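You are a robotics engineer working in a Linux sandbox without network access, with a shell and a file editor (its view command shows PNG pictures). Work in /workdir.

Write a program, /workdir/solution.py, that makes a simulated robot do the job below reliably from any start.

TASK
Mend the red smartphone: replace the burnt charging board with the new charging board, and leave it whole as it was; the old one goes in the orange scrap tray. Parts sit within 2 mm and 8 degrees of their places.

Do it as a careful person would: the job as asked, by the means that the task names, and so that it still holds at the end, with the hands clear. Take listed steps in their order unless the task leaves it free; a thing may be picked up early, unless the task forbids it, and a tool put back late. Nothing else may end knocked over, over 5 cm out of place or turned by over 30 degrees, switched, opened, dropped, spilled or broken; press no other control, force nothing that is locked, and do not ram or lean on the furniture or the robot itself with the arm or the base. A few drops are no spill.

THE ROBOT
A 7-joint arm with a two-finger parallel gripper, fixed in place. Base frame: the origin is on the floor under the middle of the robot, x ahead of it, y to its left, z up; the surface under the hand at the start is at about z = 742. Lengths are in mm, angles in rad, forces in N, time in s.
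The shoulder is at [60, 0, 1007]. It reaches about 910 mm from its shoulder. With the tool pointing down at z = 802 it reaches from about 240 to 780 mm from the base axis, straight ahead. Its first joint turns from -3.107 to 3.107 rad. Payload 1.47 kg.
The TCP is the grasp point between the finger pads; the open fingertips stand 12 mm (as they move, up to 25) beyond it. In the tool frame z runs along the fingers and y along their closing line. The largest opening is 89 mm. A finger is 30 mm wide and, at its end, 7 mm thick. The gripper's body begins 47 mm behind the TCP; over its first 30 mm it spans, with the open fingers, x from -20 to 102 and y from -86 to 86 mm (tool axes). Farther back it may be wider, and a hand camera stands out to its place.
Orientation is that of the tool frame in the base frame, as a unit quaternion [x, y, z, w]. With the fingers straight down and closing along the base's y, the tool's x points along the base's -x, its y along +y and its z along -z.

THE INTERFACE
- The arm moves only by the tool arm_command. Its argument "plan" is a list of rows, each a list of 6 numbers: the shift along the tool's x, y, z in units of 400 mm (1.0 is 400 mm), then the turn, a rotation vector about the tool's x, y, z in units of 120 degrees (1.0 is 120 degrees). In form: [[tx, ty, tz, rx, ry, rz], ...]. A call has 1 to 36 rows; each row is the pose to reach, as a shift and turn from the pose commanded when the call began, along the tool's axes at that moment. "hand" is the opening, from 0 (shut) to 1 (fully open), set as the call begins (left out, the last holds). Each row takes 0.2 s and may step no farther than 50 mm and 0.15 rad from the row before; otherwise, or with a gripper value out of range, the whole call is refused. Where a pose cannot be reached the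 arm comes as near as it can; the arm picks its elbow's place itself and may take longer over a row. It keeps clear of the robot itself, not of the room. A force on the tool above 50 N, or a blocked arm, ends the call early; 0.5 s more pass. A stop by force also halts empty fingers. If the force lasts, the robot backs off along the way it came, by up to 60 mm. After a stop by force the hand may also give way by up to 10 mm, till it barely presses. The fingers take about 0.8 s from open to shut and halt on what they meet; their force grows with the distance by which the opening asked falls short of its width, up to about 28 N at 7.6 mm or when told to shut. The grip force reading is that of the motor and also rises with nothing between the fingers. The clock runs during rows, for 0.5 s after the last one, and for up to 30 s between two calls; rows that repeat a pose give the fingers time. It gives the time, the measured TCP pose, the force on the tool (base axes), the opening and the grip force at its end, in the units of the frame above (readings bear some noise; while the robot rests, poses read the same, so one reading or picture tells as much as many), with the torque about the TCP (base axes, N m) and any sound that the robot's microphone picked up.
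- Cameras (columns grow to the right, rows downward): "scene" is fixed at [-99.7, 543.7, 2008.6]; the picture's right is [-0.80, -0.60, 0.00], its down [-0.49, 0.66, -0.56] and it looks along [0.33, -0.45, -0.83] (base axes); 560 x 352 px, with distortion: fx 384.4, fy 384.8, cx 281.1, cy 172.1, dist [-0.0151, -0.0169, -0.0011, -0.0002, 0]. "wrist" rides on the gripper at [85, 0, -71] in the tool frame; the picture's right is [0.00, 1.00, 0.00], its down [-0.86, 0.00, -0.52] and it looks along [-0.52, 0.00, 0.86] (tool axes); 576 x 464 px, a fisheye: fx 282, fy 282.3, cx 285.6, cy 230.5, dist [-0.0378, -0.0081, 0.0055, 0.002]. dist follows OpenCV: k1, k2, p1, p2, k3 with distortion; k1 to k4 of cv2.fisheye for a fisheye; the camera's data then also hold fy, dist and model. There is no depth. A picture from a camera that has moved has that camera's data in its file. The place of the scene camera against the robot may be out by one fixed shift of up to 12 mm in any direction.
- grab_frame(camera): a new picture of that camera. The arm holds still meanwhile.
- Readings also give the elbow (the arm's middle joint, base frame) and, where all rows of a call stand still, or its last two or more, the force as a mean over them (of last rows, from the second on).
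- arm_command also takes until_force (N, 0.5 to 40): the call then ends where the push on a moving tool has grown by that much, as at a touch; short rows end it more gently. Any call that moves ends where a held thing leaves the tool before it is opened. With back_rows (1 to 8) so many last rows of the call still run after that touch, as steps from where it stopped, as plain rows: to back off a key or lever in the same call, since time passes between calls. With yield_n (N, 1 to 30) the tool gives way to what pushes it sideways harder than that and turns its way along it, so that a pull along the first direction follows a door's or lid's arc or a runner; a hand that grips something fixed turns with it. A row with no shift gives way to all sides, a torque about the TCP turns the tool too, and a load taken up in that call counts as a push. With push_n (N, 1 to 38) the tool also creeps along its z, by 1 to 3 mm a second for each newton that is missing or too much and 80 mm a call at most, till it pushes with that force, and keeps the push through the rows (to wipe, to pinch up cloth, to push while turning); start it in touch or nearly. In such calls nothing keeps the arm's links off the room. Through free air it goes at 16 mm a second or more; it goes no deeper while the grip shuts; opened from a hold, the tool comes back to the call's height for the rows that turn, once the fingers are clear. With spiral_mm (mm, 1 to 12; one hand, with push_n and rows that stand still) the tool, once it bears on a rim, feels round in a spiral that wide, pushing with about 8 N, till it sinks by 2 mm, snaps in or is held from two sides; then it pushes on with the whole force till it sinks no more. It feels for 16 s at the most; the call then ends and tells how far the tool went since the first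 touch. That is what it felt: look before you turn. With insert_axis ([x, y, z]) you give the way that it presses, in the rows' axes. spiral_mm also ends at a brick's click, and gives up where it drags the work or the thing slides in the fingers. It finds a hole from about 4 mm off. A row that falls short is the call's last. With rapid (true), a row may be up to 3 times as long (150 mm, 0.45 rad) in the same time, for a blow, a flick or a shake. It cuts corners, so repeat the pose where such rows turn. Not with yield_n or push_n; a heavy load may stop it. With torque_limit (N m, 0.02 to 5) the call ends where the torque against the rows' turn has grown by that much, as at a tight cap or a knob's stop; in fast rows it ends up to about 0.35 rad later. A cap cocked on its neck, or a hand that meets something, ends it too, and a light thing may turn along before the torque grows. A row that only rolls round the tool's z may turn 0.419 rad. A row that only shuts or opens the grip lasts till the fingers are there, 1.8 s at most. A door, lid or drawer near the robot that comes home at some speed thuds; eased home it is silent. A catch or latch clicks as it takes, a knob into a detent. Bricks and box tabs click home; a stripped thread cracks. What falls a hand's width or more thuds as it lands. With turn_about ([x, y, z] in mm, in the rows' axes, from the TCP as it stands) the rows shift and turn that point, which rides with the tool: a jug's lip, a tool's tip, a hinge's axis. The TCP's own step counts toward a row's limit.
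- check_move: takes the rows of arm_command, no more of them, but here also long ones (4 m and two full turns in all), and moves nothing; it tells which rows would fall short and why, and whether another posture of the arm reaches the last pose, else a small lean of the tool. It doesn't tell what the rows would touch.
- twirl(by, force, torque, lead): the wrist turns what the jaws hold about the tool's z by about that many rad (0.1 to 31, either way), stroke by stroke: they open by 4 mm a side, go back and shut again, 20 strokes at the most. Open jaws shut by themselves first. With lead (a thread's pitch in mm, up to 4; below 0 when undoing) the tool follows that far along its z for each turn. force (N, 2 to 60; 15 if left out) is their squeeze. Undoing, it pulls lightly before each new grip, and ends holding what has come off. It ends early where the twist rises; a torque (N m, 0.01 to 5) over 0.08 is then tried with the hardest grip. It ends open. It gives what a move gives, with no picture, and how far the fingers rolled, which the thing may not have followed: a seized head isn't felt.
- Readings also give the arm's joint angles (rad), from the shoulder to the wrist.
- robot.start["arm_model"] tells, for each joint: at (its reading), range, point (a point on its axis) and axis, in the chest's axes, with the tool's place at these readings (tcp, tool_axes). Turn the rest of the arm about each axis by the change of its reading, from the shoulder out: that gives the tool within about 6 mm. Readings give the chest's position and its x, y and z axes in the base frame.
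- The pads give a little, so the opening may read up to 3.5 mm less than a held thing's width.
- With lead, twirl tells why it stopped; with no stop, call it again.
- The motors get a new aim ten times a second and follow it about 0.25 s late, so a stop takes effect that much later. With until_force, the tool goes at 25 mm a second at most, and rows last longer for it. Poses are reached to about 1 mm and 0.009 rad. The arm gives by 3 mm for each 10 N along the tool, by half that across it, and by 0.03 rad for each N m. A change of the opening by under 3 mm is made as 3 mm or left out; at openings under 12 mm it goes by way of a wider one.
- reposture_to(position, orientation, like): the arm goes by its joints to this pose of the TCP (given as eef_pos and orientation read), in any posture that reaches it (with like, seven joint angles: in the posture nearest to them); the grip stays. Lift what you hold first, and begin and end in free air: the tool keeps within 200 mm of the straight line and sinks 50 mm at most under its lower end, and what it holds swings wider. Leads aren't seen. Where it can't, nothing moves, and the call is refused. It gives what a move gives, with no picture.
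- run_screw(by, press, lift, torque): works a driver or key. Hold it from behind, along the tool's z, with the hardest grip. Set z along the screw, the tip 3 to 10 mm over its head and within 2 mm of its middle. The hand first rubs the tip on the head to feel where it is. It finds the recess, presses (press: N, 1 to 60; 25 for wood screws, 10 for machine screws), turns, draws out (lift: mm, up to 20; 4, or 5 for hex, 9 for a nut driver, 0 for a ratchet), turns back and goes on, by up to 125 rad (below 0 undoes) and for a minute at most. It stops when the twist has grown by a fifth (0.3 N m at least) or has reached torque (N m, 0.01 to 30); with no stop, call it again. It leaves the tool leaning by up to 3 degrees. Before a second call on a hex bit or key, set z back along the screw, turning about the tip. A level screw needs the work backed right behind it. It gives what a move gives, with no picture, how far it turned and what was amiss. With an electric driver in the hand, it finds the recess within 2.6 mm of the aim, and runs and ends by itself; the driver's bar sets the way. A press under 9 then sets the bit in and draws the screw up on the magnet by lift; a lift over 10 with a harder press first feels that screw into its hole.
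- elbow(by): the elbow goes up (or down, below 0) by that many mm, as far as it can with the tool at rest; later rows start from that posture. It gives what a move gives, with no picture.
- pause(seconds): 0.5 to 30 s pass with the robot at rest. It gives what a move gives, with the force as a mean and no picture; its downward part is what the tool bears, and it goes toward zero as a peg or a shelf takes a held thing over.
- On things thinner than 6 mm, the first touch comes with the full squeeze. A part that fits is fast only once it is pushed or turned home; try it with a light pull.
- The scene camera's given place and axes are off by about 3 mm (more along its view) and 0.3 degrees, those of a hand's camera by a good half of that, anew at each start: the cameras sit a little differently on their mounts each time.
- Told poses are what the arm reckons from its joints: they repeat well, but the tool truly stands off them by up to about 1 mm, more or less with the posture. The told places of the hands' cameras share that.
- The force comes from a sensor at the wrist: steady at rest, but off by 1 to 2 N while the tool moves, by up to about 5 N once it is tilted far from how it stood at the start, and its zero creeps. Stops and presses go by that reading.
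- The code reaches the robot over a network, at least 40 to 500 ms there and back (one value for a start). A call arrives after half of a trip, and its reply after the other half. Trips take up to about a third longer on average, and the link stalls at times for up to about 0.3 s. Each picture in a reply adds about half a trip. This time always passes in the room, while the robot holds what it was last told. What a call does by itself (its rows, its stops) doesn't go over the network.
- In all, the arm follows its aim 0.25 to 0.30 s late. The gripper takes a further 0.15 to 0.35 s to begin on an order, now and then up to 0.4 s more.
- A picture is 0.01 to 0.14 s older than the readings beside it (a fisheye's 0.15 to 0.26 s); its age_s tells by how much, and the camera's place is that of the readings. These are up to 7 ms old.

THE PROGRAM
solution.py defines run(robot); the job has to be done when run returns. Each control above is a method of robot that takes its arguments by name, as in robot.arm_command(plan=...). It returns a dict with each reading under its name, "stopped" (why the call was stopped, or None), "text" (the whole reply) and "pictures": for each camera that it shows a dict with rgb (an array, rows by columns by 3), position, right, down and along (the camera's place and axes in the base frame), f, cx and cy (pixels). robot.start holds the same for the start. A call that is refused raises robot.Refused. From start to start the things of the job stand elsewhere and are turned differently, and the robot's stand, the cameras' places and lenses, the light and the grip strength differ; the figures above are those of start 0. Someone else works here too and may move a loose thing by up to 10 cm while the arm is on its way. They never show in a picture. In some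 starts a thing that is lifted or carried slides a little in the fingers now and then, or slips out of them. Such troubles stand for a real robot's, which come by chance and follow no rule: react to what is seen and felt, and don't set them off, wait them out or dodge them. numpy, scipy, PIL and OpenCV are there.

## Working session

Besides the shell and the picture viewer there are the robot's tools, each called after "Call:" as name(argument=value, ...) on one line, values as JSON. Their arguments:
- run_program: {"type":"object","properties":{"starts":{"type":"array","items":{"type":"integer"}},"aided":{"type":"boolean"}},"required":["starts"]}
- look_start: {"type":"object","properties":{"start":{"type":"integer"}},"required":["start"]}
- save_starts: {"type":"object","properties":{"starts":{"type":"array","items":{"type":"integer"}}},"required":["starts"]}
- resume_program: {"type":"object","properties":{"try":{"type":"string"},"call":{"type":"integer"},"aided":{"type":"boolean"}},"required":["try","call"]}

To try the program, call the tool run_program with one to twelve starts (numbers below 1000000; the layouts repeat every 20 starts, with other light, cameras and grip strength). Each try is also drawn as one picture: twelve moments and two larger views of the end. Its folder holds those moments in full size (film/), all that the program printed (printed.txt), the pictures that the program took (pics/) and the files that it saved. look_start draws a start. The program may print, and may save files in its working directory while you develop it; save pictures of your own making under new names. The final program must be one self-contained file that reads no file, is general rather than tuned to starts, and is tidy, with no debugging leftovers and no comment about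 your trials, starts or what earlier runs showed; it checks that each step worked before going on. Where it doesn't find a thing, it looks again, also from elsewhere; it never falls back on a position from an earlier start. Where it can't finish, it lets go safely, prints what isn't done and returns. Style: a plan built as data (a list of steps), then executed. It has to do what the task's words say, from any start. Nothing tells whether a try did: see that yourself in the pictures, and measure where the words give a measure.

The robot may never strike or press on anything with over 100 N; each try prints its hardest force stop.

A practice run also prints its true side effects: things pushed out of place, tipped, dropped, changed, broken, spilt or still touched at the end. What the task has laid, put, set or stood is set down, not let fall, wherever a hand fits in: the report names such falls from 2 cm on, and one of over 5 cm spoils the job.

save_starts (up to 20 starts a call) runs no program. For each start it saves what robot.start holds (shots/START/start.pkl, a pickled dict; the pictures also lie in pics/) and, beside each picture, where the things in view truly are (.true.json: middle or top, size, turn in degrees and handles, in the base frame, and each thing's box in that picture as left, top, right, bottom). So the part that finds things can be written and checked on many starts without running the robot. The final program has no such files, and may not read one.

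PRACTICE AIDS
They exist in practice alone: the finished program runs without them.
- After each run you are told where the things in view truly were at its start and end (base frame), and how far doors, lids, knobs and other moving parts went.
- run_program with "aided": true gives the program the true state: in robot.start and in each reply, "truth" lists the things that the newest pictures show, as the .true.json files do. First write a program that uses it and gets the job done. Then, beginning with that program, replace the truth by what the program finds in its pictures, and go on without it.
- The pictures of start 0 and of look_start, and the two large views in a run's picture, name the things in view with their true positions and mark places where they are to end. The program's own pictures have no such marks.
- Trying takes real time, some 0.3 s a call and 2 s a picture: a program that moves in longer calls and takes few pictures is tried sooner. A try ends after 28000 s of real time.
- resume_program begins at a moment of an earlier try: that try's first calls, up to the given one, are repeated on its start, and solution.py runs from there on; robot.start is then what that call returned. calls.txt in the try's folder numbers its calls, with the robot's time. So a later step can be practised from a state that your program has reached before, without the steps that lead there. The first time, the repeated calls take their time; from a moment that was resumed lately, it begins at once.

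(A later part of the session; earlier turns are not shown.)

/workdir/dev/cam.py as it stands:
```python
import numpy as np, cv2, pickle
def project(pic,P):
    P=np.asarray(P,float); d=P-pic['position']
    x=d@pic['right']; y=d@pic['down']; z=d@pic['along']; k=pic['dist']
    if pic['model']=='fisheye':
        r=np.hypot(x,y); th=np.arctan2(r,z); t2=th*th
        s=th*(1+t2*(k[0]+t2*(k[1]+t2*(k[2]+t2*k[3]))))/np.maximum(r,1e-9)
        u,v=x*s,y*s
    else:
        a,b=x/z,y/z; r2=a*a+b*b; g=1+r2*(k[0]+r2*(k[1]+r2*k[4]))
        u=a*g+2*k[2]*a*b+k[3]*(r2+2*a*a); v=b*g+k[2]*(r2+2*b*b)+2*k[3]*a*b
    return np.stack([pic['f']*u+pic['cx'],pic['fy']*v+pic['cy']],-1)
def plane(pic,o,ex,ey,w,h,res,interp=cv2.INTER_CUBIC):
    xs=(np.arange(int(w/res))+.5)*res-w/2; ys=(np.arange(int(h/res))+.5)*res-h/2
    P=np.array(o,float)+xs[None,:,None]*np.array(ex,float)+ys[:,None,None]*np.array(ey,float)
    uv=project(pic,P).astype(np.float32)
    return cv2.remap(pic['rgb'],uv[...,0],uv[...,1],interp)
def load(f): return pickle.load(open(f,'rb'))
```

View /workdir/view/a.png

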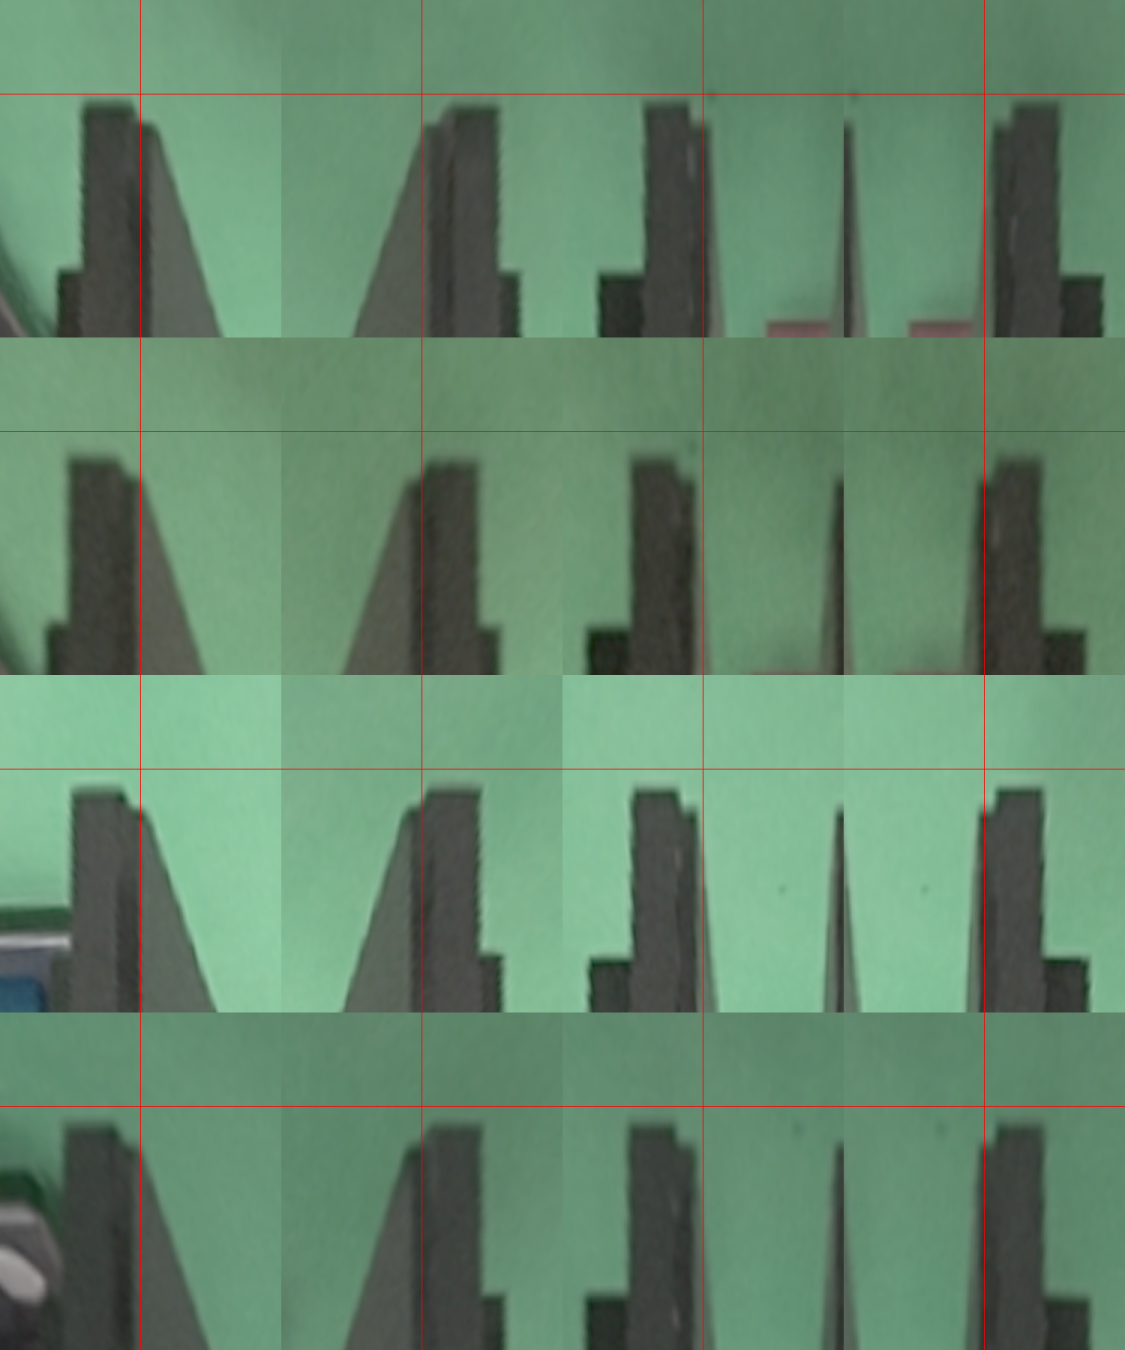

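```bash
cd /workdir
python3 - <<'E'
import sys; sys.path.insert(0,'dev')
from cam import *
import glob
print([f[5:] for f in sorted(glob.glob('runs/0[01]*_start1/*.pkl')) if f[5:8]<'018'])
fs=['005_start1/hold_cover0','006_start1/hold_bc0','007_start1/hold_bat0','015_start1/hs0','014_start1/hb0','014_start1/hb1']
ims=[]
for f in fs:
    d=load(f'runs/{f}.pkl'); im=d['pic']['rgb'][130:370,165:405]; im=(255*(im/255.)**0.7).astype(np.uint8)
    ims.append(cv2.resize(im,None,fx=2.4,fy=2.4,interpolation=cv2.INTER_CUBIC)); print(f,d['p'],d['w'])
cv2.imwrite('view/a.png',np.vstack([np.hstack(ims[:3]),np.hstack(ims[3:])])[:,:,::-1])
E
```

```text
['003_start1/leaf0.pkl', '003_start1/leaf1.pkl', '003_start1/leaf2.pkl', '003_start1/leaf3.pkl', '003_start1/leaf4.pkl', '003_start1/leaf5.pkl', '003_start1/leaf6.pkl', '003_start1/leaf7.pkl', '003_start1/leaf8.pkl', '003_start1/ph0.pkl', '003_start1/ph1.pkl', '003_start1/ph2.pkl', '003_start1/ph3.pkl', '004_start1/fing0.pkl', '004_start1/fing15.pkl', '004_start1/fing25.pkl', '004_start1/fing40.pkl', '004_start1/fing52.pkl', '004_start1/fing62.pkl', '004_start1/fing75.pkl', '004_start1/fing89.pkl', '004_start1/ph0.pkl', '004_start1/ph1.pkl', '004_start1/ph2.pkl', '004_start1/ph3.pkl', '005_start1/hold_cover0.pkl', '005_start1/hold_cover1.pkl', '005_start1/s0.pkl', '005_start1/s1.pkl', '005_start1/s2.pkl', '005_start1/s3.pkl', '005_start1/s4.pkl', '006_start1/hold_bat0.pkl', '006_start1/hold_bat1.pkl', '006_start1/hold_bc0.pkl', '006_start1/hold_bc1.pkl', '006_start1/rim.pkl', '006_start1/s0.pkl', '006_start1/s1.pkl', '006_start1/s2.pkl', '006_start1/s3.pkl', '006_start1/s4.pkl', '006_start1/t0.pkl', '006_start1/t1.pkl', '006_start1/t2.pkl', '006_start1/t3.pkl', '006_start1/t4.pkl', '006_start1/t5.pkl', '007_start1/hold_bat0.pkl', '007_start1/hold_bat1.pkl',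 '007_start1/n0.pkl', '007_start1/n1.pkl', '007_start1/n2.pkl', '007_start1/n3.pkl', '007_start1/n4.pkl', '007_start1/sp0.pkl', '007_start1/sp1.pkl', '007_start1/t0.pkl', '007_start1/t1.pkl', '007_start1/t2.pkl', '007_start1/t3.pkl', '007_start1/t4.pkl', '008_start1/sp0.pkl', '008_start1/sp1.pkl', '008_start1/sp2.pkl', '008_start1/sp3.pkl', '008_start1/sp4.pkl', '010_start1/sp3.pkl', '010_start1/sp4.pkl', '011_start1/sp3.pkl', '011_start1/sp4.pkl', '012_start1/sp3.pkl', '012_start1/sp4.pkl', '013_start1/sp3.pkl', '013_start1/sp4.pkl', '014_start1/hb0.pkl', '014_start1/hb1.pkl', '014_start1/hn0.pkl', '014_start1/hn1.pkl', '014_start1/hn2.pkl', '014_start1/t0.pkl', '014_start1/t1.pkl', '014_start1/t2.pkl', '014_start1/t3.pkl', '014_start1/u0.pkl', '015_start1/hn0.pkl', '015_start1/hn1.pkl', '015_start1/hn2.pkl', '015_start1/hs0.pkl', '015_start1/hs1.pkl', '015_start1/u0.pkl', '015_start1/v0.pkl']
005_start1/hold_cover0 [469.7 299.2 787.9] 60.1
006_start1/hold_bc0 [423.1 299.5 790.5] 54.7
007_start1/hold_bat0 [462.1 299.8 790. ] 50.0
015_start1/hs0 [329.6 331.  818.7] 14.8
014_start1/hb0 [419.5 299.1 788.1] 54.0
014_start1/hb1 [419.4 300.2 836.9] 50.0
```

View /workdir/view/a.png

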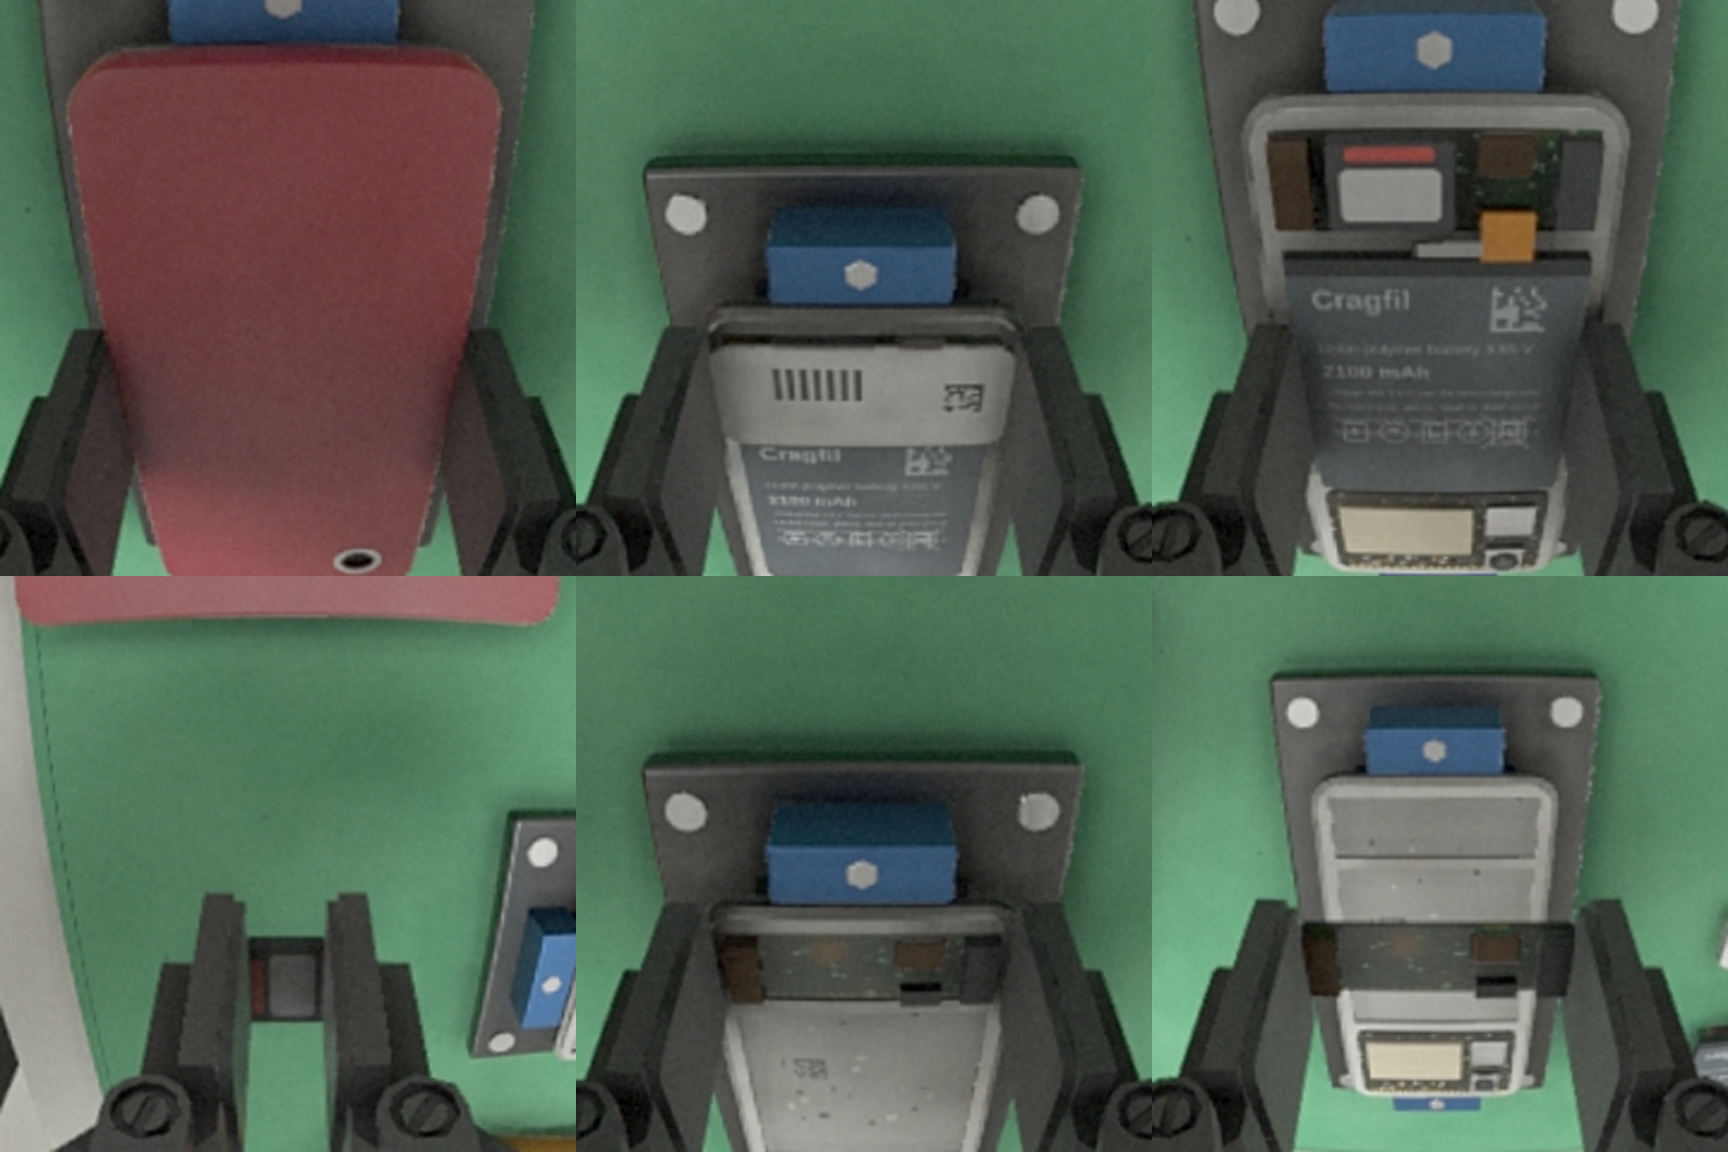

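```bash
cd /workdir && for n in 3 4 5 9 10; do echo "--e$n"; cat dev/e$n.py | cut -c1-220; done | head -90; python3 - <<'E'
import json,glob
for s in range(20):
    T={}
    for f in glob.glob(f'shots/{s}/pics/*.true.json'):
        d=json.load(open(f)); d=d if isinstance(d,list) else d.get('things',d)
        for t in d: T[t['name']]=t
    J=T['battery cover']['centre']; b=T.get('new charging board'); t=T.get('scrap tray')
    print(s,J[:2],'board',b and ([b['centre'][0]-J[0],b['centre'][1]-J[1],b['centre'][2]],b['yaw']),'tray',t and ([t['centre'][0]-J[0],t['centre'][1]-J[1]],t['yaw']))
E
```

```text
--e3
def run(robot):
    a=Arm(robot)
    R=ori(0,0)
    a.move([470,300,850],R,hand=72/89)
    exact(a,[470,300,766.5+tip(60)])
    a.hand(0,7)
    a.pic('hold_cover0')
    for k in range(8):
        a.move(a.cp+[0,0,1.5],hold=2)
    a.move(a.cp+[0,0,40],hold=2)
    a.pic('hold_cover1')
    a.move([330,420,830])
    a.move([330,420,770])
    a.move([330,420,755],step=2,until_force=3)
    a.hand(72)
    a.move([330,420,850],hand=1)
    survey(a,'s',[440,300,768])
--e4
def run(robot):
    a=Arm(robot)
    R=ori(0,0)
    a.move([423,300,830],R,hand=57/89)
    exact(a,[423,300,797]); touch(a); a.pic('rim')
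    a.move([423,300,797]); a.hand(65)
    exact(a,[423,300,768+tip(55)])
    a.hand(0,7); a.pic('hold_bc0')
    pull(a)
    a.move(a.cp+[0,0,40],hold=2); a.pic('hold_bc1')
    a.move([476,424,830]); a.move([476,424,785]); touch(a)
    a.hand(65)
    a.move([476,424,850],hand=1)
    survey(a,'s',[430,300,768])
    a.move([462,300,830],R,hand=60/89)
    exact(a,[462,300,767.5+tip(50)])
    a.hand(0,7); a.pic('hold_bat0')
    pull(a)
    a.move(a.cp+[0,0,40],hold=2); a.pic('hold_bat1')
    a.move([555,424,830]); a.move([555,424,785]); touch(a)
    a.hand(60)
    a.move([555,424,850],hand=1)
    survey(a,'t',[420,300,768],[([-10,0,100],-10),([-60,0,100],0),([-10,50,100],-10),([-10,-50,100],-10),([30,0,110],-25),([60,124,110],-15)])
--e5
def run(robot):
    a=Arm(robot)
    R=ori(0,0); a.cR=a.R.copy()
    a.move([462,300,830],R,hand=55/89)
    exact(a,[462,300,792]); touch(a)
    z=a.p[2]
    a.move([462,300,z+1.3]); 
    a.hand(0,7); a.pic('hold_bat0')
    pull(a)
    a.move(a.cp+[0,0,40],hold=2); a.pic('hold_bat1')
    a.move([555,424,830]); a.move([555,424,785]); touch(a)
    a.hand(60)
    a.move([555,424,850],hand=1)
    V=[([-20,0,105],0),([-60,0,100],0),([-10,40,105],0),([-10,-40,105],0),([20,0,115],-10)]
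    survey(a,'t',[420,300,768],V)
    survey(a,'n',[495,122,750],V)
    a.move([420,293,850],ori(0,0))
    a.move([420,293,850],ori(-90,0),hand=24/89)
    print(a.o['text'])
    exact(a,[420,293,800]); a.pic('sp0'); touch(a); a.pic('sp1')
--e9
def press(a,n=10,d=1.0,fmax=30):
    F=[]
    for k in range(n):
        quiet(a,a.move,a.cp-[0,0,d],hold=1); h=[l for l in a.o['text'].split('\n') if 'heard' in l]
        F.append((a.o['ft_force'][2],round(a.p[2]-tip(a.w),1),*h))
        if a.f[2]>fmax: break
    print('press',F)
def run(robot):
    a=Arm(robot); a.cR=ori(-90,-7); a.cR=a.R.copy()
    R=ori(-90,-7)
    quiet(a,a.move,[330,330,836],R); quiet(a,a.move,[330,330,778]); touch(a); quiet(a,a.hand,24); quiet(a,a.move,[330,330,850]); tr(a,'speaker')
    quiet(a,a.move,[420,300,850],ori(0,0),hand=55/89)
    exact(a,[420,300,794]); touch(a); a.hand(0,7); a.pic('hb0'); pull(a,6)
    quiet(a,a.move,a.cp+[0,0,40]); a.pic('hb1')
    quiet(a,a.move,[400,168,830]); quiet(a,a.move,[400,168,780]); touch(a); quiet(a,a.hand,56); quiet(a,a.move,[400,168,850],hand=1); tr(a,'burnt')
    survey(a,'t',[420,300,768],[([-20,0,105],0),([-60,0,100],0),([-10,40,105],0),([-10,-40,105],0)])
    quiet(a,a.move,[495,122,860],ori(-6,0),hand=58/89)
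    exact(a,[495,122.3,775]); touch(a); quiet(a,a.move,a.cp+[0,0,1.8+tip(50)-tip(58)]); a.hand(0,7); a.pic('hn0')
    quiet(a,a.move,a.cp+[0,0,70]); a.pic('hn1'); tr(a,'new'); print(a.p)
    quiet(a,a.move,[420,300,830],ori(0,0)); exact(a,[420.3,300,796]); a.pic('hn2'); tr(a,'new')
    touch(a); tr(a,'new'); press(a,8,fmax=22); tr(a,'new')
    a.hand(56); quiet(a,a.move,[420,300,830]); tr(a,'new')
    survey(a,'u',[420,300,768],[([-20,0,105],0)])
--e10
def Q(a,*x,**k): return quiet(a,a.move,*x,**k)
def shutpress(a,p,R,fmax=30):
0 [470.0, 400.0] board ([-116.0, -145.0, 744.0], -58.0) tray ([-133.0, -18.0], 83.0)
1 [470.0, 300.0] board ([25.0, -178.0, 744.0], -96.0) tray ([-70.0, -132.0], -14.0)
2 [470.0, 350.0] board ([32.0, -121.0, 744.0], -83.0) tray ([-80.0, -143.0], 75.0)
3 [520.0, 300.0] board ([74.0, -118.0, 744.0], -122.0) tray ([-105.0, -118.0], -90.0)
4 [520.0, 450.0] board ([-36.0, -103.0, 744.0], -90.0) tray ([98.0, -140.0], 8.0)
5 [570.0, 350.0] board ([-28.0, -181.0, 744.0], -103.0) tray ([-105.0, -118.0], -90.0)
6 [570.0, 450.0] board ([-74.0, -140.0, 744.0], -127.0) tray ([-136.0, 56.0], 100.0)
7 [620.0, 400.0] board ([43.0, -154.0, 744.0], -105.0) tray ([-66.0, -131.0], -99.0)
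8 [570.0, 400.0] board ([-17.0, -108.0, 744.0], -116.0) tray ([-105.0, -118.0], -90.0)
9 [570.0, 350.0] board ([-21.0, -177.0, 744.0], -85.0) tray None
10 [470.0, 400.0] board ([71.0, -118.0, 744.0], -85.0) tray ([-105.0, -118.0], -90.0)
11 [470.0, 300.0] board ([-2.0, -111.0, 744.0], -84.0) tray None
12 [570.0, 450.0] board ([-19.0, -110.0, 744.0], -114.0) tray ([-105.0, -118.0], -90.0)
13 [570.0, 350.0] board ([61.0, -134.0, 744.0], -89.0) tray ([-91.0, -96.0], 140.0)
14 [570.0, 300.0] board ([-2.0, -162.0, 744.0], -96.0) tray ([-109.0, -97.0], 161.0)
15 [570.0, 450.0] board ([69.0, -103.0, 744.0], -113.0) tray ([-105.0, -118.0], -90.0)
16 [570.0, 400.0] board ([-52.0, -129.0, 744.0], -55.0) tray ([-136.0, 33.0], 87.0)
17 [520.0, 300.0] board None tray ([-101.0, -109.0], -80.0)
18 [470.0, 450.0] board ([60.0, -139.0, 744.0], -113.0) tray ([-105.0, -118.0], -90.0)
19 [570.0, 350.0] board ([16.0, -149.0, 750.0], -122.0) tray None
```

```bash
cd /workdir && cat dev/e8.py dev/e10.py dev/e11.py | cut -c1-220; python3 - <<'E'
import sys; sys.path.insert(0,'dev')
from cam import *
d=load('runs/020_start2/j1.pkl')
for t in d['truth'][:3]: print(t)
E
```

```text
def run(robot):
    a=Arm(robot); a.log=lambda *x:None
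    R=ori(-90,PITCH)
    # corner = lowest finger corner
    s=np.sign(PITCH)
    off=R@np.array([15*s,0,25.2])
    c=np.array([420,300+YC,0.])
    a.move([420,293,850],ori(0,0))
    a.move([420,293,850],ori(-90,0),hand=22/89)
    a.move(c+[0,0,780]-off,R,hold=2)
    exact(a,c+[0,0,772]-off); del a.log
    a.move(a.cp-[0,0,12],step=1.5,until_force=2); z=a.p[2]+off[2]; print('rim',z)
    a.move([a.cp[0],a.cp[1],z+H-off[2]]); print('h',a.p[2]+off[2]-z)
    a.hand(W,7); a.pic('sp3'); print('h',a.p[2]+off[2]-z)
    pull(a)
    a.move(a.cp+[0,0,30],hold=2); a.pic('sp4')
    tr(a,'burnt','speaker')
def Q(a,*x,**k): return quiet(a,a.move,*x,**k)
def shutpress(a,p,R,fmax=30):
    Q(a,a.cp+[0,0,15],hand=10/89,hold=3); Q(a,[p[0],p[1],a.cp[2]],R); touch(a); press(a,16,fmax=fmax); Q(a,a.cp+[0,0,30])
def run(robot):
    a=Arm(robot)
    Q(a,[495,122,860],ori(-6,0),hand=53.5/89)
    exact(a,[495,121.3,775]); touch(a); Q(a,a.cp+[0,0,1.8+tip(50)-tip(54)]); a.hand(0,7); a.pic('hn0')
    Q(a,a.cp+[0,0,70]); a.pic('hn1'); tr(a,'new'); print(a.p)
    Q(a,[420,300,830],ori(0,0)); exact(a,[420.3,300,796]); a.pic('hn2'); tr(a,'new')
    touch(a); tr(a,'new'); press(a,8,fmax=10); tr(a,'new')
    a.hand(56); Q(a,[420,300,830]); tr(a,'new')
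    survey(a,'u',[420,300,768],[([-20,0,105],0)])
    R=ori(-90,-7); off=R@np.array([-15,0,25.2])
    Q(a,[330,330,850],R,hand=22/89); exact(a,np.array([330,328-9,750])-off); touch(a); a.hand(0,7); Q(a,a.cp+[0,0,50]); a.pic('hs0')
    exact(a,np.array([420.3,300-16,772])-off); a.pic('hs1'); tr(a,'speak'); touch(a); press(a,12,fmax=25); tr(a,'speak','new')
    a.hand(22); Q(a,a.cp+[0,0,50]); tr(a,'speak','new')
    Q(a,[420,300,850],ori(0,0),hand=1)
    survey(a,'v',[420,300,768],[([-20,0,105],0)])
np.set_printoptions(suppress=True)
def run(robot):
    a=Arm(robot); a.log=lambda *x:None
    for dx,dy,yaw in [(0,0,0),(.4,0,0),(.8,0,0),(1.2,0,0),(2,0,0),(-.4,0,0),(-.8,0,0),(-1.2,0,0),(-2,0,0),(0,.4,0),(0,.8,0),(0,1.5,0),(0,-.4,0),(0,-.8,0),(0,-1.2,0),(0,-2,0),(0,-.3,1),(0,-.3,2),(0,-.3,-1),(0,0,0)]:
        exact(a,[419.8+dx,300+dy,793],ori(yaw,0)); p=a.p.copy()
        a.move([a.cp[0],a.cp[1],788.3],step=1.5,hold=2)
        print((dx,dy,yaw),np.round(a.p-[419.8,300,790],1),a.o['mean force'])
        if (dx,dy,yaw)==(0,0,0): a.pic()
        a.move(a.cp+[0,0,5])
{'name': 'new charging board', 'centre': [502.0, 229.0, 744.0], 'size': [50.0, 17.0, 5.0], 'yaw': -83.0, 'tilt': 0, 'foot_top_z': [742.0, 747.0]}
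{'name': 'battery cover', 'centre': [470.0, 350.0, 769.0], 'size': [60.0, 126.0, 8.0], 'yaw': -90.0, 'tilt': 0, 'foot_top_z': [765.0, 773.0]}
{'name': 'orange scrap tray', 'top': [390.0, 207.0, 746.0], 'size': [100.0, 76.0], 'yaw': 75.0}
```

```bash
cd /workdir && mkdir -p src && cat > src/a_arm.py <<'E'
"""Replace the burnt charging board of the red smartphone in the repair jig.

Lengths are in mm, forces in N and angles in degrees unless they are called rad.
Poses are 4 x 4 matrices in the base frame.
"""
from dataclasses import dataclass, field

import cv2
import numpy as np
from numpy.linalg import inv, norm
from scipy.optimize import least_squares
from scipy.spatial.transform import Rotation


class Trouble(Exception):
    """A step did not work."""


class Dropped(Trouble):
    """The part is no longer between the fingers."""


# ---------------------------------------------------------------- geometry

DOWN = np.diag([-1.0, 1.0, -1.0, 1.0])  # fingers down, closing along y


def frame(x=0.0, y=0.0, z=0.0, yaw=0.0, pitch=0.0, roll=0.0):
    pose = np.eye(4)
    pose[:3, :3] = Rotation.from_euler("ZYX", [yaw, pitch, roll], degrees=True).as_matrix()
    pose[:3, 3] = x, y, z
    return pose


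def twist(vector):
    """The pose of a shift followed by a rotation vector in rad."""
    pose = frame(*vector[:3])
    pose[:3, :3] = Rotation.from_rotvec(vector[3:]).as_matrix()
    return pose


def offset(start, end):
    """The shift and rotation vector that lead from one pose to another, in the first one's axes."""
    step = inv(start) @ end
    return np.r_[step[:3, 3], Rotation.from_matrix(step[:3, :3]).as_rotvec()]


def carry(pose, points):
    return np.asarray(points, float) @ pose[:3, :3].T + pose[:3, 3]


def raised(pose, by):
    return frame(z=by) @ pose


def at_height(pose, z):
    return raised(pose, z - pose[2, 3])


def heading(pose):
    return np.degrees(np.arctan2(-pose[0, 1], pose[1, 1]))


def wrap(angle, middle=0.0):
    return (angle - middle + 180.0) % 360.0 - 180.0 + middle


# ---------------------------------------------------------------- the arm

FULL_OPENING = 89.0
POSTURE = [0.7, 0.0, 0.0, 1.9, 0.0, 1.25, -2.4]  # elbow up, far from the joints' limits
MID_YAW = -130.0  # the tool's heading at which the last joint is near the middle of its range


def finger_reach(opening):
    """How far the fingertips stand beyond the TCP."""
    return float(np.interp(opening, [0, 15, 25, 40, 52, 62, 75, 89],
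                           [24.0, 25.1, 25.2, 24.1, 22.5, 20.6, 17.2, 12.2]))


class Arm:
    """Moves to absolute poses, keeping track of the commanded pose that rows are relative to."""

    def __init__(self, robot):
        self.robot = robot
        self.hand = np.eye(4)  # where the fingers stand, seen from the told TCP
        self.sounds = ""
        self._read(robot.start)
        self.aim = self.told

    def _read(self, reply):
        self.told = frame(*reply["eef_pos"])
        self.told[:3, :3] = Rotation.from_quat(reply["orientation"]).as_matrix()
        self.force = np.array(reply.get("mean force", reply["ft_force"]), float)
        self.width = reply["width"]
        self.stopped = reply["stopped"] or ""
        self.sounds += " ".join(line for line in reply["text"].split("\n") if "heard" in line)

    @property
    def pose(self):
        return self.told @ self.hand

    @property
    def tips(self):
        return self.pose @ frame(z=finger_reach(self.width))

    def _path(self, goals, step):
        """Poses no farther apart than a row allows; the heading keeps within the wrist's range."""
        path, here = [], self.aim
        for goal in goals:
            turn = wrap(heading(goal), MID_YAW) - wrap(heading(here), MID_YAW)
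            lean = offset(frame(yaw=turn) @ here, goal)[3:]
            shift = goal[:3, 3] - here[:3, 3]
            count = int(max(norm(shift) / step, (abs(np.radians(turn)) + norm(lean)) / 0.14)) + 1
            for share in np.arange(1, count + 1) / count:
                pose = frame(yaw=share * turn) @ here @ twist(np.r_[0, 0, 0, share * lean])
                pose[:3, 3] = here[:3, 3] + share * shift
                path.append(pose)
            here = goal
        return path

    def _send(self, path, **options):
        start = self.aim
        scale = [400.0] * 3 + [np.radians(120.0)] * 3
        rows = [(offset(start, pose) / scale).tolist() for pose in path]
        self._read(self.robot.arm_command(plan=rows, **options))
        self.aim = path[-1]
        error = offset(self.aim, self.told)
        if self.stopped and "until_force" in options:
            way = offset(start, self.aim)
            self.aim = start @ twist(way * (offset(start, self.told)[:3] @ way[:3]) / (way[:3] @ way[:3]))
        elif self.stopped:
            self.aim = self.told
        elif norm(error[:3]) > 3.0 + 0.5 * norm(self.force) or norm(error[3:]) > 0.05:
            self.aim = self.told
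            raise Trouble("a pose is out of reach")
        elif norm(self.force) < 1.5:
            self.aim = self.aim @ twist(0.25 * error)

    def move(self, *goals, step=40.0, rest=0, opening=None, **options):
        """Goes through the poses in straight lines; a stop that was not asked for is a Trouble."""
        path = self._path([goal @ inv(self.hand) for goal in goals], step)
        path += path[-1:] * rest
        if opening is not None:
            options["hand"] = float(np.clip(opening / FULL_OPENING, 0.0, 1.0))
        while path:
            count = 20 if len(path) > 36 or abs(heading(path[-1]) - heading(self.aim)) > 160 else 36
            self._send(path[:count], **options)
            path = path[count:]
            if "left" in self.stopped or "leaves" in self.stopped:
                raise Dropped("the part slipped out of the fingers")
            if self.stopped and "until_force" in options:
                return
            if self.stopped:
                raise Trouble("the arm was stopped: " + self.stopped)

    @property
    def goal(self):
        return self.aim @ self.hand

    def settle(self, goal, within=0.25):
        """Goes to a pose, hopping a little until it has landed close to it sideways."""
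        for hop in range(6):
            self.move(raised(goal, 1.2 * (hop % 2)))
            if norm(self.pose[:2, 3] - goal[:2, 3]) < within:
                return

    def touch(self, lowest, force=2.5):
        """Sinks to that height of the TCP at most; tells whether it met something."""
        self.move(at_height(self.goal, lowest), step=1.5, until_force=force)
        return bool(self.stopped)

    def jaws(self, opening):
        share = float(np.clip(opening / FULL_OPENING, 0.0, 1.0))
        self._read(self.robot.arm_command(plan=[[0.0] * 6] * 7, hand=share))

    def reposture(self, goal):
        turn = Rotation.from_matrix(goal[:3, :3]).as_quat()
        self._read(self.robot.reposture_to(position=goal[:3, 3].tolist(), orientation=turn.tolist(), like=POSTURE))
        self.aim = self.told
E
cat > src/b_cam.py <<'E'


# ---------------------------------------------------------------- pictures

class Picture:
    """A fisheye picture of the hand's camera; mount is the camera's error in its own axes."""

    def __init__(self, data, mount):
        self.data = data
        self.rgb = np.asarray(data["rgb"], np.float32)
        left, _, right = np.linalg.svd(np.column_stack([data["right"], data["down"], data["along"]]))
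        self.told = frame(*data["position"])
        self.told[:3, :3] = left @ right
        self.pose = self.told @ twist(mount)

    def project(self, points, mount=None):
        pose = self.pose if mount is None else self.told @ twist(mount)
        local = (np.asarray(points, float) - pose[:3, 3]) @ pose[:3, :3]
        radius = np.maximum(norm(local[..., :2], axis=-1), 1e-9)
        angle = np.arctan2(radius, local[..., 2])
        bent = angle * np.polyval(np.r_[self.data["dist"][3::-1], 1.0], angle ** 2)
        flat = local[..., :2] * (bent / radius)[..., None]
        return flat * [self.data["f"], self.data["fy"]] + [self.data["cx"], self.data["cy"]]

    def sample(self, image, points):
        pixels = self.project(points).astype(np.float32)
        return cv2.remap(image, pixels[..., 0], pixels[..., 1], cv2.INTER_LINEAR)


def grid(pose, half_x, half_y, cell):
    """Points on a frame's xy plane: columns run along its x, rows along its y."""
    xs, ys = (np.arange(-round(half / cell), round(half / cell) + 1) * cell for half in (half_x, half_y))
    x, y = np.meshgrid(xs, ys)
    return carry(pose, np.dstack([x, y, np.zeros_like(x)]))


# The jig's frame: on the mat, under the middle of the phone, x toward the phone's top.
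SCREWS = [((x, y, 10.0), 3.9) for x in (-73.9, 73.9) for y in (-33.05, 33.05)]
SCREWS += [((x, 0.0, 23.4), 2.6) for x in (-69.4, 69.4)]


def find_screw(picture, place, radius):
    """The pixel of a bright screw head near that place, or None."""
    cell = 0.2
    points = grid(frame(*place), 11, 11, cell)
    bright = cv2.GaussianBlur(picture.sample(picture.rgb, points).min(axis=2), (0, 0), 1)
    high, low = bright[30:-30, 30:-30].max(), np.percentile(bright, 40)
    if high < 1.5 * low + 15:
        return None
    count, labels, stats, _ = cv2.connectedComponentsWithStats(np.uint8(bright > (high + low) / 2))
    for label in range(1, count):
        sides = stats[label, 2:4] * cell
        middle = points[labels == label].mean(axis=0)
        is_round = np.all(abs(sides - 2 * radius) < 1.2) and stats[label, 4] * cell ** 2 > 0.62 * sides.prod()
        if is_round and norm(middle - place) < 6:
            return picture.project(middle)
    return None


def calibrate(shots, jig):
    """The camera's mounting error and the jig's pose that fit the screws seen in several pictures."""
    guess = np.zeros(9)

    def jig_pose(values):
        return jig @ frame(values[6], values[7], 0.0, values[8])

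    def residuals(values, sights):
        misses = [picture.project(carry(jig_pose(values), screw), values[:6]) - pixel
                  for picture, screw, pixel in sights]
        return np.concatenate(misses + [values[:3] * 0.15, values[3:6] * 60.0])

    for _ in range(3):
        sights = []
        for shot in shots:
            picture = Picture(shot, guess[:6])
            for screw, radius in SCREWS:
                pixel = find_screw(picture, carry(jig_pose(guess), screw), radius)
                if pixel is not None:
                    sights.append((picture, screw, pixel))
        if len(sights) < 4:
            break
        fit = least_squares(residuals, guess, args=(sights,), loss="soft_l1", f_scale=0.3,
                            x_scale=[1, 1, 1, 0.01, 0.01, 0.01, 1, 1, 1])
        guess = fit.x
    if len(sights) < 2 * len(shots) or np.median(abs(fit.fun)) > 0.5:
        raise Trouble("the jig's screws are not where they should be")
    return guess[:6], jig_pose(guess)


def greenness(rgb):
    return rgb[..., 1] - (rgb[..., 0] + rgb[..., 2]) / 2


def finger_shift(picture, tips, opening):
    """How far along the closing line the dark fingers stand off their told place, seen against the mat."""
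    cell, sides = 0.1, []
    for sign in (-1, 1):
        strip = grid(tips @ frame(15, sign * (opening / 2 + 7), -9, pitch=90), 4, 4, cell)
        profile = picture.sample(picture.rgb, strip)[..., 1].mean(axis=1)
        slope = np.maximum(sign * np.gradient(profile), 0)
        slope = np.maximum(slope - 0.4 * slope.max(), 0)
        sides.append((slope @ np.arange(len(slope)) / slope.sum() - len(slope) // 2) * cell)
    return float(np.mean(sides))
E
cat > dev/t_cal.py <<'E'
import pickle
exec(open('src/a_arm.py').read()+open('src/b_cam.py').read())
np.set_printoptions(precision=2,suppress=True,linewidth=160)
runs={0:'019_start0',1:'020_start1',2:'020_start2',3:'020_start3',7:'020_start7',12:'020_start12',16:'020_start16'}
L=lambda f:pickle.load(open(f,'rb'))
for s,r in runs.items():
    D=[L(f'runs/{r}/j{k}.pkl') for k in range(9)]
    J=np.array([t for t in D[0]['truth'] if t['name']=='battery cover'][0]['centre'],float)
    for sel in (range(9),(1,2,5,6,8),(2,6,8)):
        m,jig=calibrate([D[i]['pic'] for i in sel],frame(J[0]+2,J[1]-2,742,1))
        sh=[]
        for w in (89,60,50,15):
            d=L(f'runs/{r}/f{w}.pkl'); T=frame(*d['p']); T[:3,:3]=d['R']
            sh.append(finger_shift(Picture(d['pic'],m),T@frame(z=finger_reach(d['w'])),d['w']))
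        print(s,m[:3],m[3:]*100,jig[:2,3]-J[:2],round(heading(jig),2),np.array(sh),'told y',round(jig[1,3]-J[1]-sh[3],2))
E
python3 dev/t_cal.py
```

```text
0 [-0.9   0.59 -1.82] [ 0.56 -0.27  0.21] [-0.15  0.83] -0.2 [0.82 0.98 1.   0.9 ] told y -0.07
0 [-0.83  0.12 -2.08] [ 0.23 -0.3   0.35] [-0.18  0.76] -0.28 [0.78 0.96 0.99 0.91] told y -0.15
0 [-1.41  0.12 -2.07] [ 0.24 -0.02  0.21] [-0.17  0.82] -0.12 [0.61 0.77 0.78 0.67] told y 0.15
1 [ 0.93 -1.74  0.84] [-0.07 -0.07  0.18] [-0.04  0.06] -0.01 [0.49 0.73 0.7  0.66] told y -0.6
1 [ 0.8  -1.58  0.75] [ 0.04 -0.   -0.05] [0.03 0.14] 0.13 [0.58 0.76 0.72 0.65] told y -0.52
1 [ 0.42 -1.45  0.87] [ 0.16  0.21 -0.07] [0.08 0.1 ] 0.24 [0.46 0.64 0.59 0.52] told y -0.42
2 [-1.43  1.63  1.44] [ 0.01  0.27 -0.06] [-0.27  0.23] -0.14 [0.74 1.03 1.07 1.07] told y -0.84
2 [-0.95  1.04  1.33] [-0.42 -0.09  0.23] [-0.36  0.09] -0.31 [0.64 1.01 1.06 1.12] told y -1.03
2 [-1.19  1.43  1.23] [-0.21  0.09  0.35] [-0.16  0.02] -0.34 [0.54 0.93 0.99 1.05] told y -1.03
3 [ 0.46  1.84 -2.35] [ 0.14 -0.37  0.5 ] [-0.21 -1.25] -0.22 [-0.99 -0.78 -0.78 -0.74] told y -0.51
3 [ 0.4   1.75 -2.44] [ 0.08 -0.33  0.41] [-0.2  -1.17] -0.15 [-0.96 -0.77 -0.77 -0.75] told y -0.43
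3 [-0.35  1.5  -2.56] [-0.01  0.09  0.2 ] [-0.1 -1.1] 0.07 [-1.09 -0.95 -0.96 -0.98] told y -0.12
7 [ 1.35  1.72 -0.85] [-0.03  0.22 -0.41] [ 0.78 -1.29] 0.16 [-0.53 -0.6  -0.6  -0.65] told y -0.64
7 [ 1.28  1.11 -0.87] [-0.37  0.2  -0.22] [ 0.64 -1.45] 0.08 [-0.73 -0.76 -0.75 -0.78] told y -0.67
7 [ 1.61  1.55 -1.02] [-0.15  0.04 -0.16] [ 0.7  -1.38] 0.04 [-0.63 -0.64 -0.63 -0.64] told y -0.74
12 [ 1.82  1.92 -0.76] [0.5  0.03 0.3 ] [-0.08 -0.91] -0.11 [ 1.57 -0.89 -0.92 -0.82] told y -0.09
12 [ 2.12  2.22 -0.66] [ 0.71 -0.17  0.17] [-0.03 -0.8 ] -0.03 [ 1.69 -0.79 -0.82 -0.73] told y -0.07
12 [ 1.96  1.91 -0.69] [ 0.53 -0.15  0.16] [-0.11 -0.76] -0.01 [ 1.56 -0.92 -0.96 -0.87] told y 0.1
16 [-0.53 -0.18 -1.06] [0.57 0.5  0.06] [ 0.38 -0.85] 0.04 [-0.59 -0.53 -0.55 -0.56] told y -0.29
16 [-0.   -0.49 -1.09] [0.39 0.13 0.3 ] [ 0.3  -0.92] -0.14 [-0.63 -0.51 -0.52 -0.49] told y -0.43
16 [ 0.04 -0.56 -1.14] [0.32 0.08 0.35] [ 0.26 -0.89] -0.17 [-0.69 -0.56 -0.57 -0.53] told y -0.36
```

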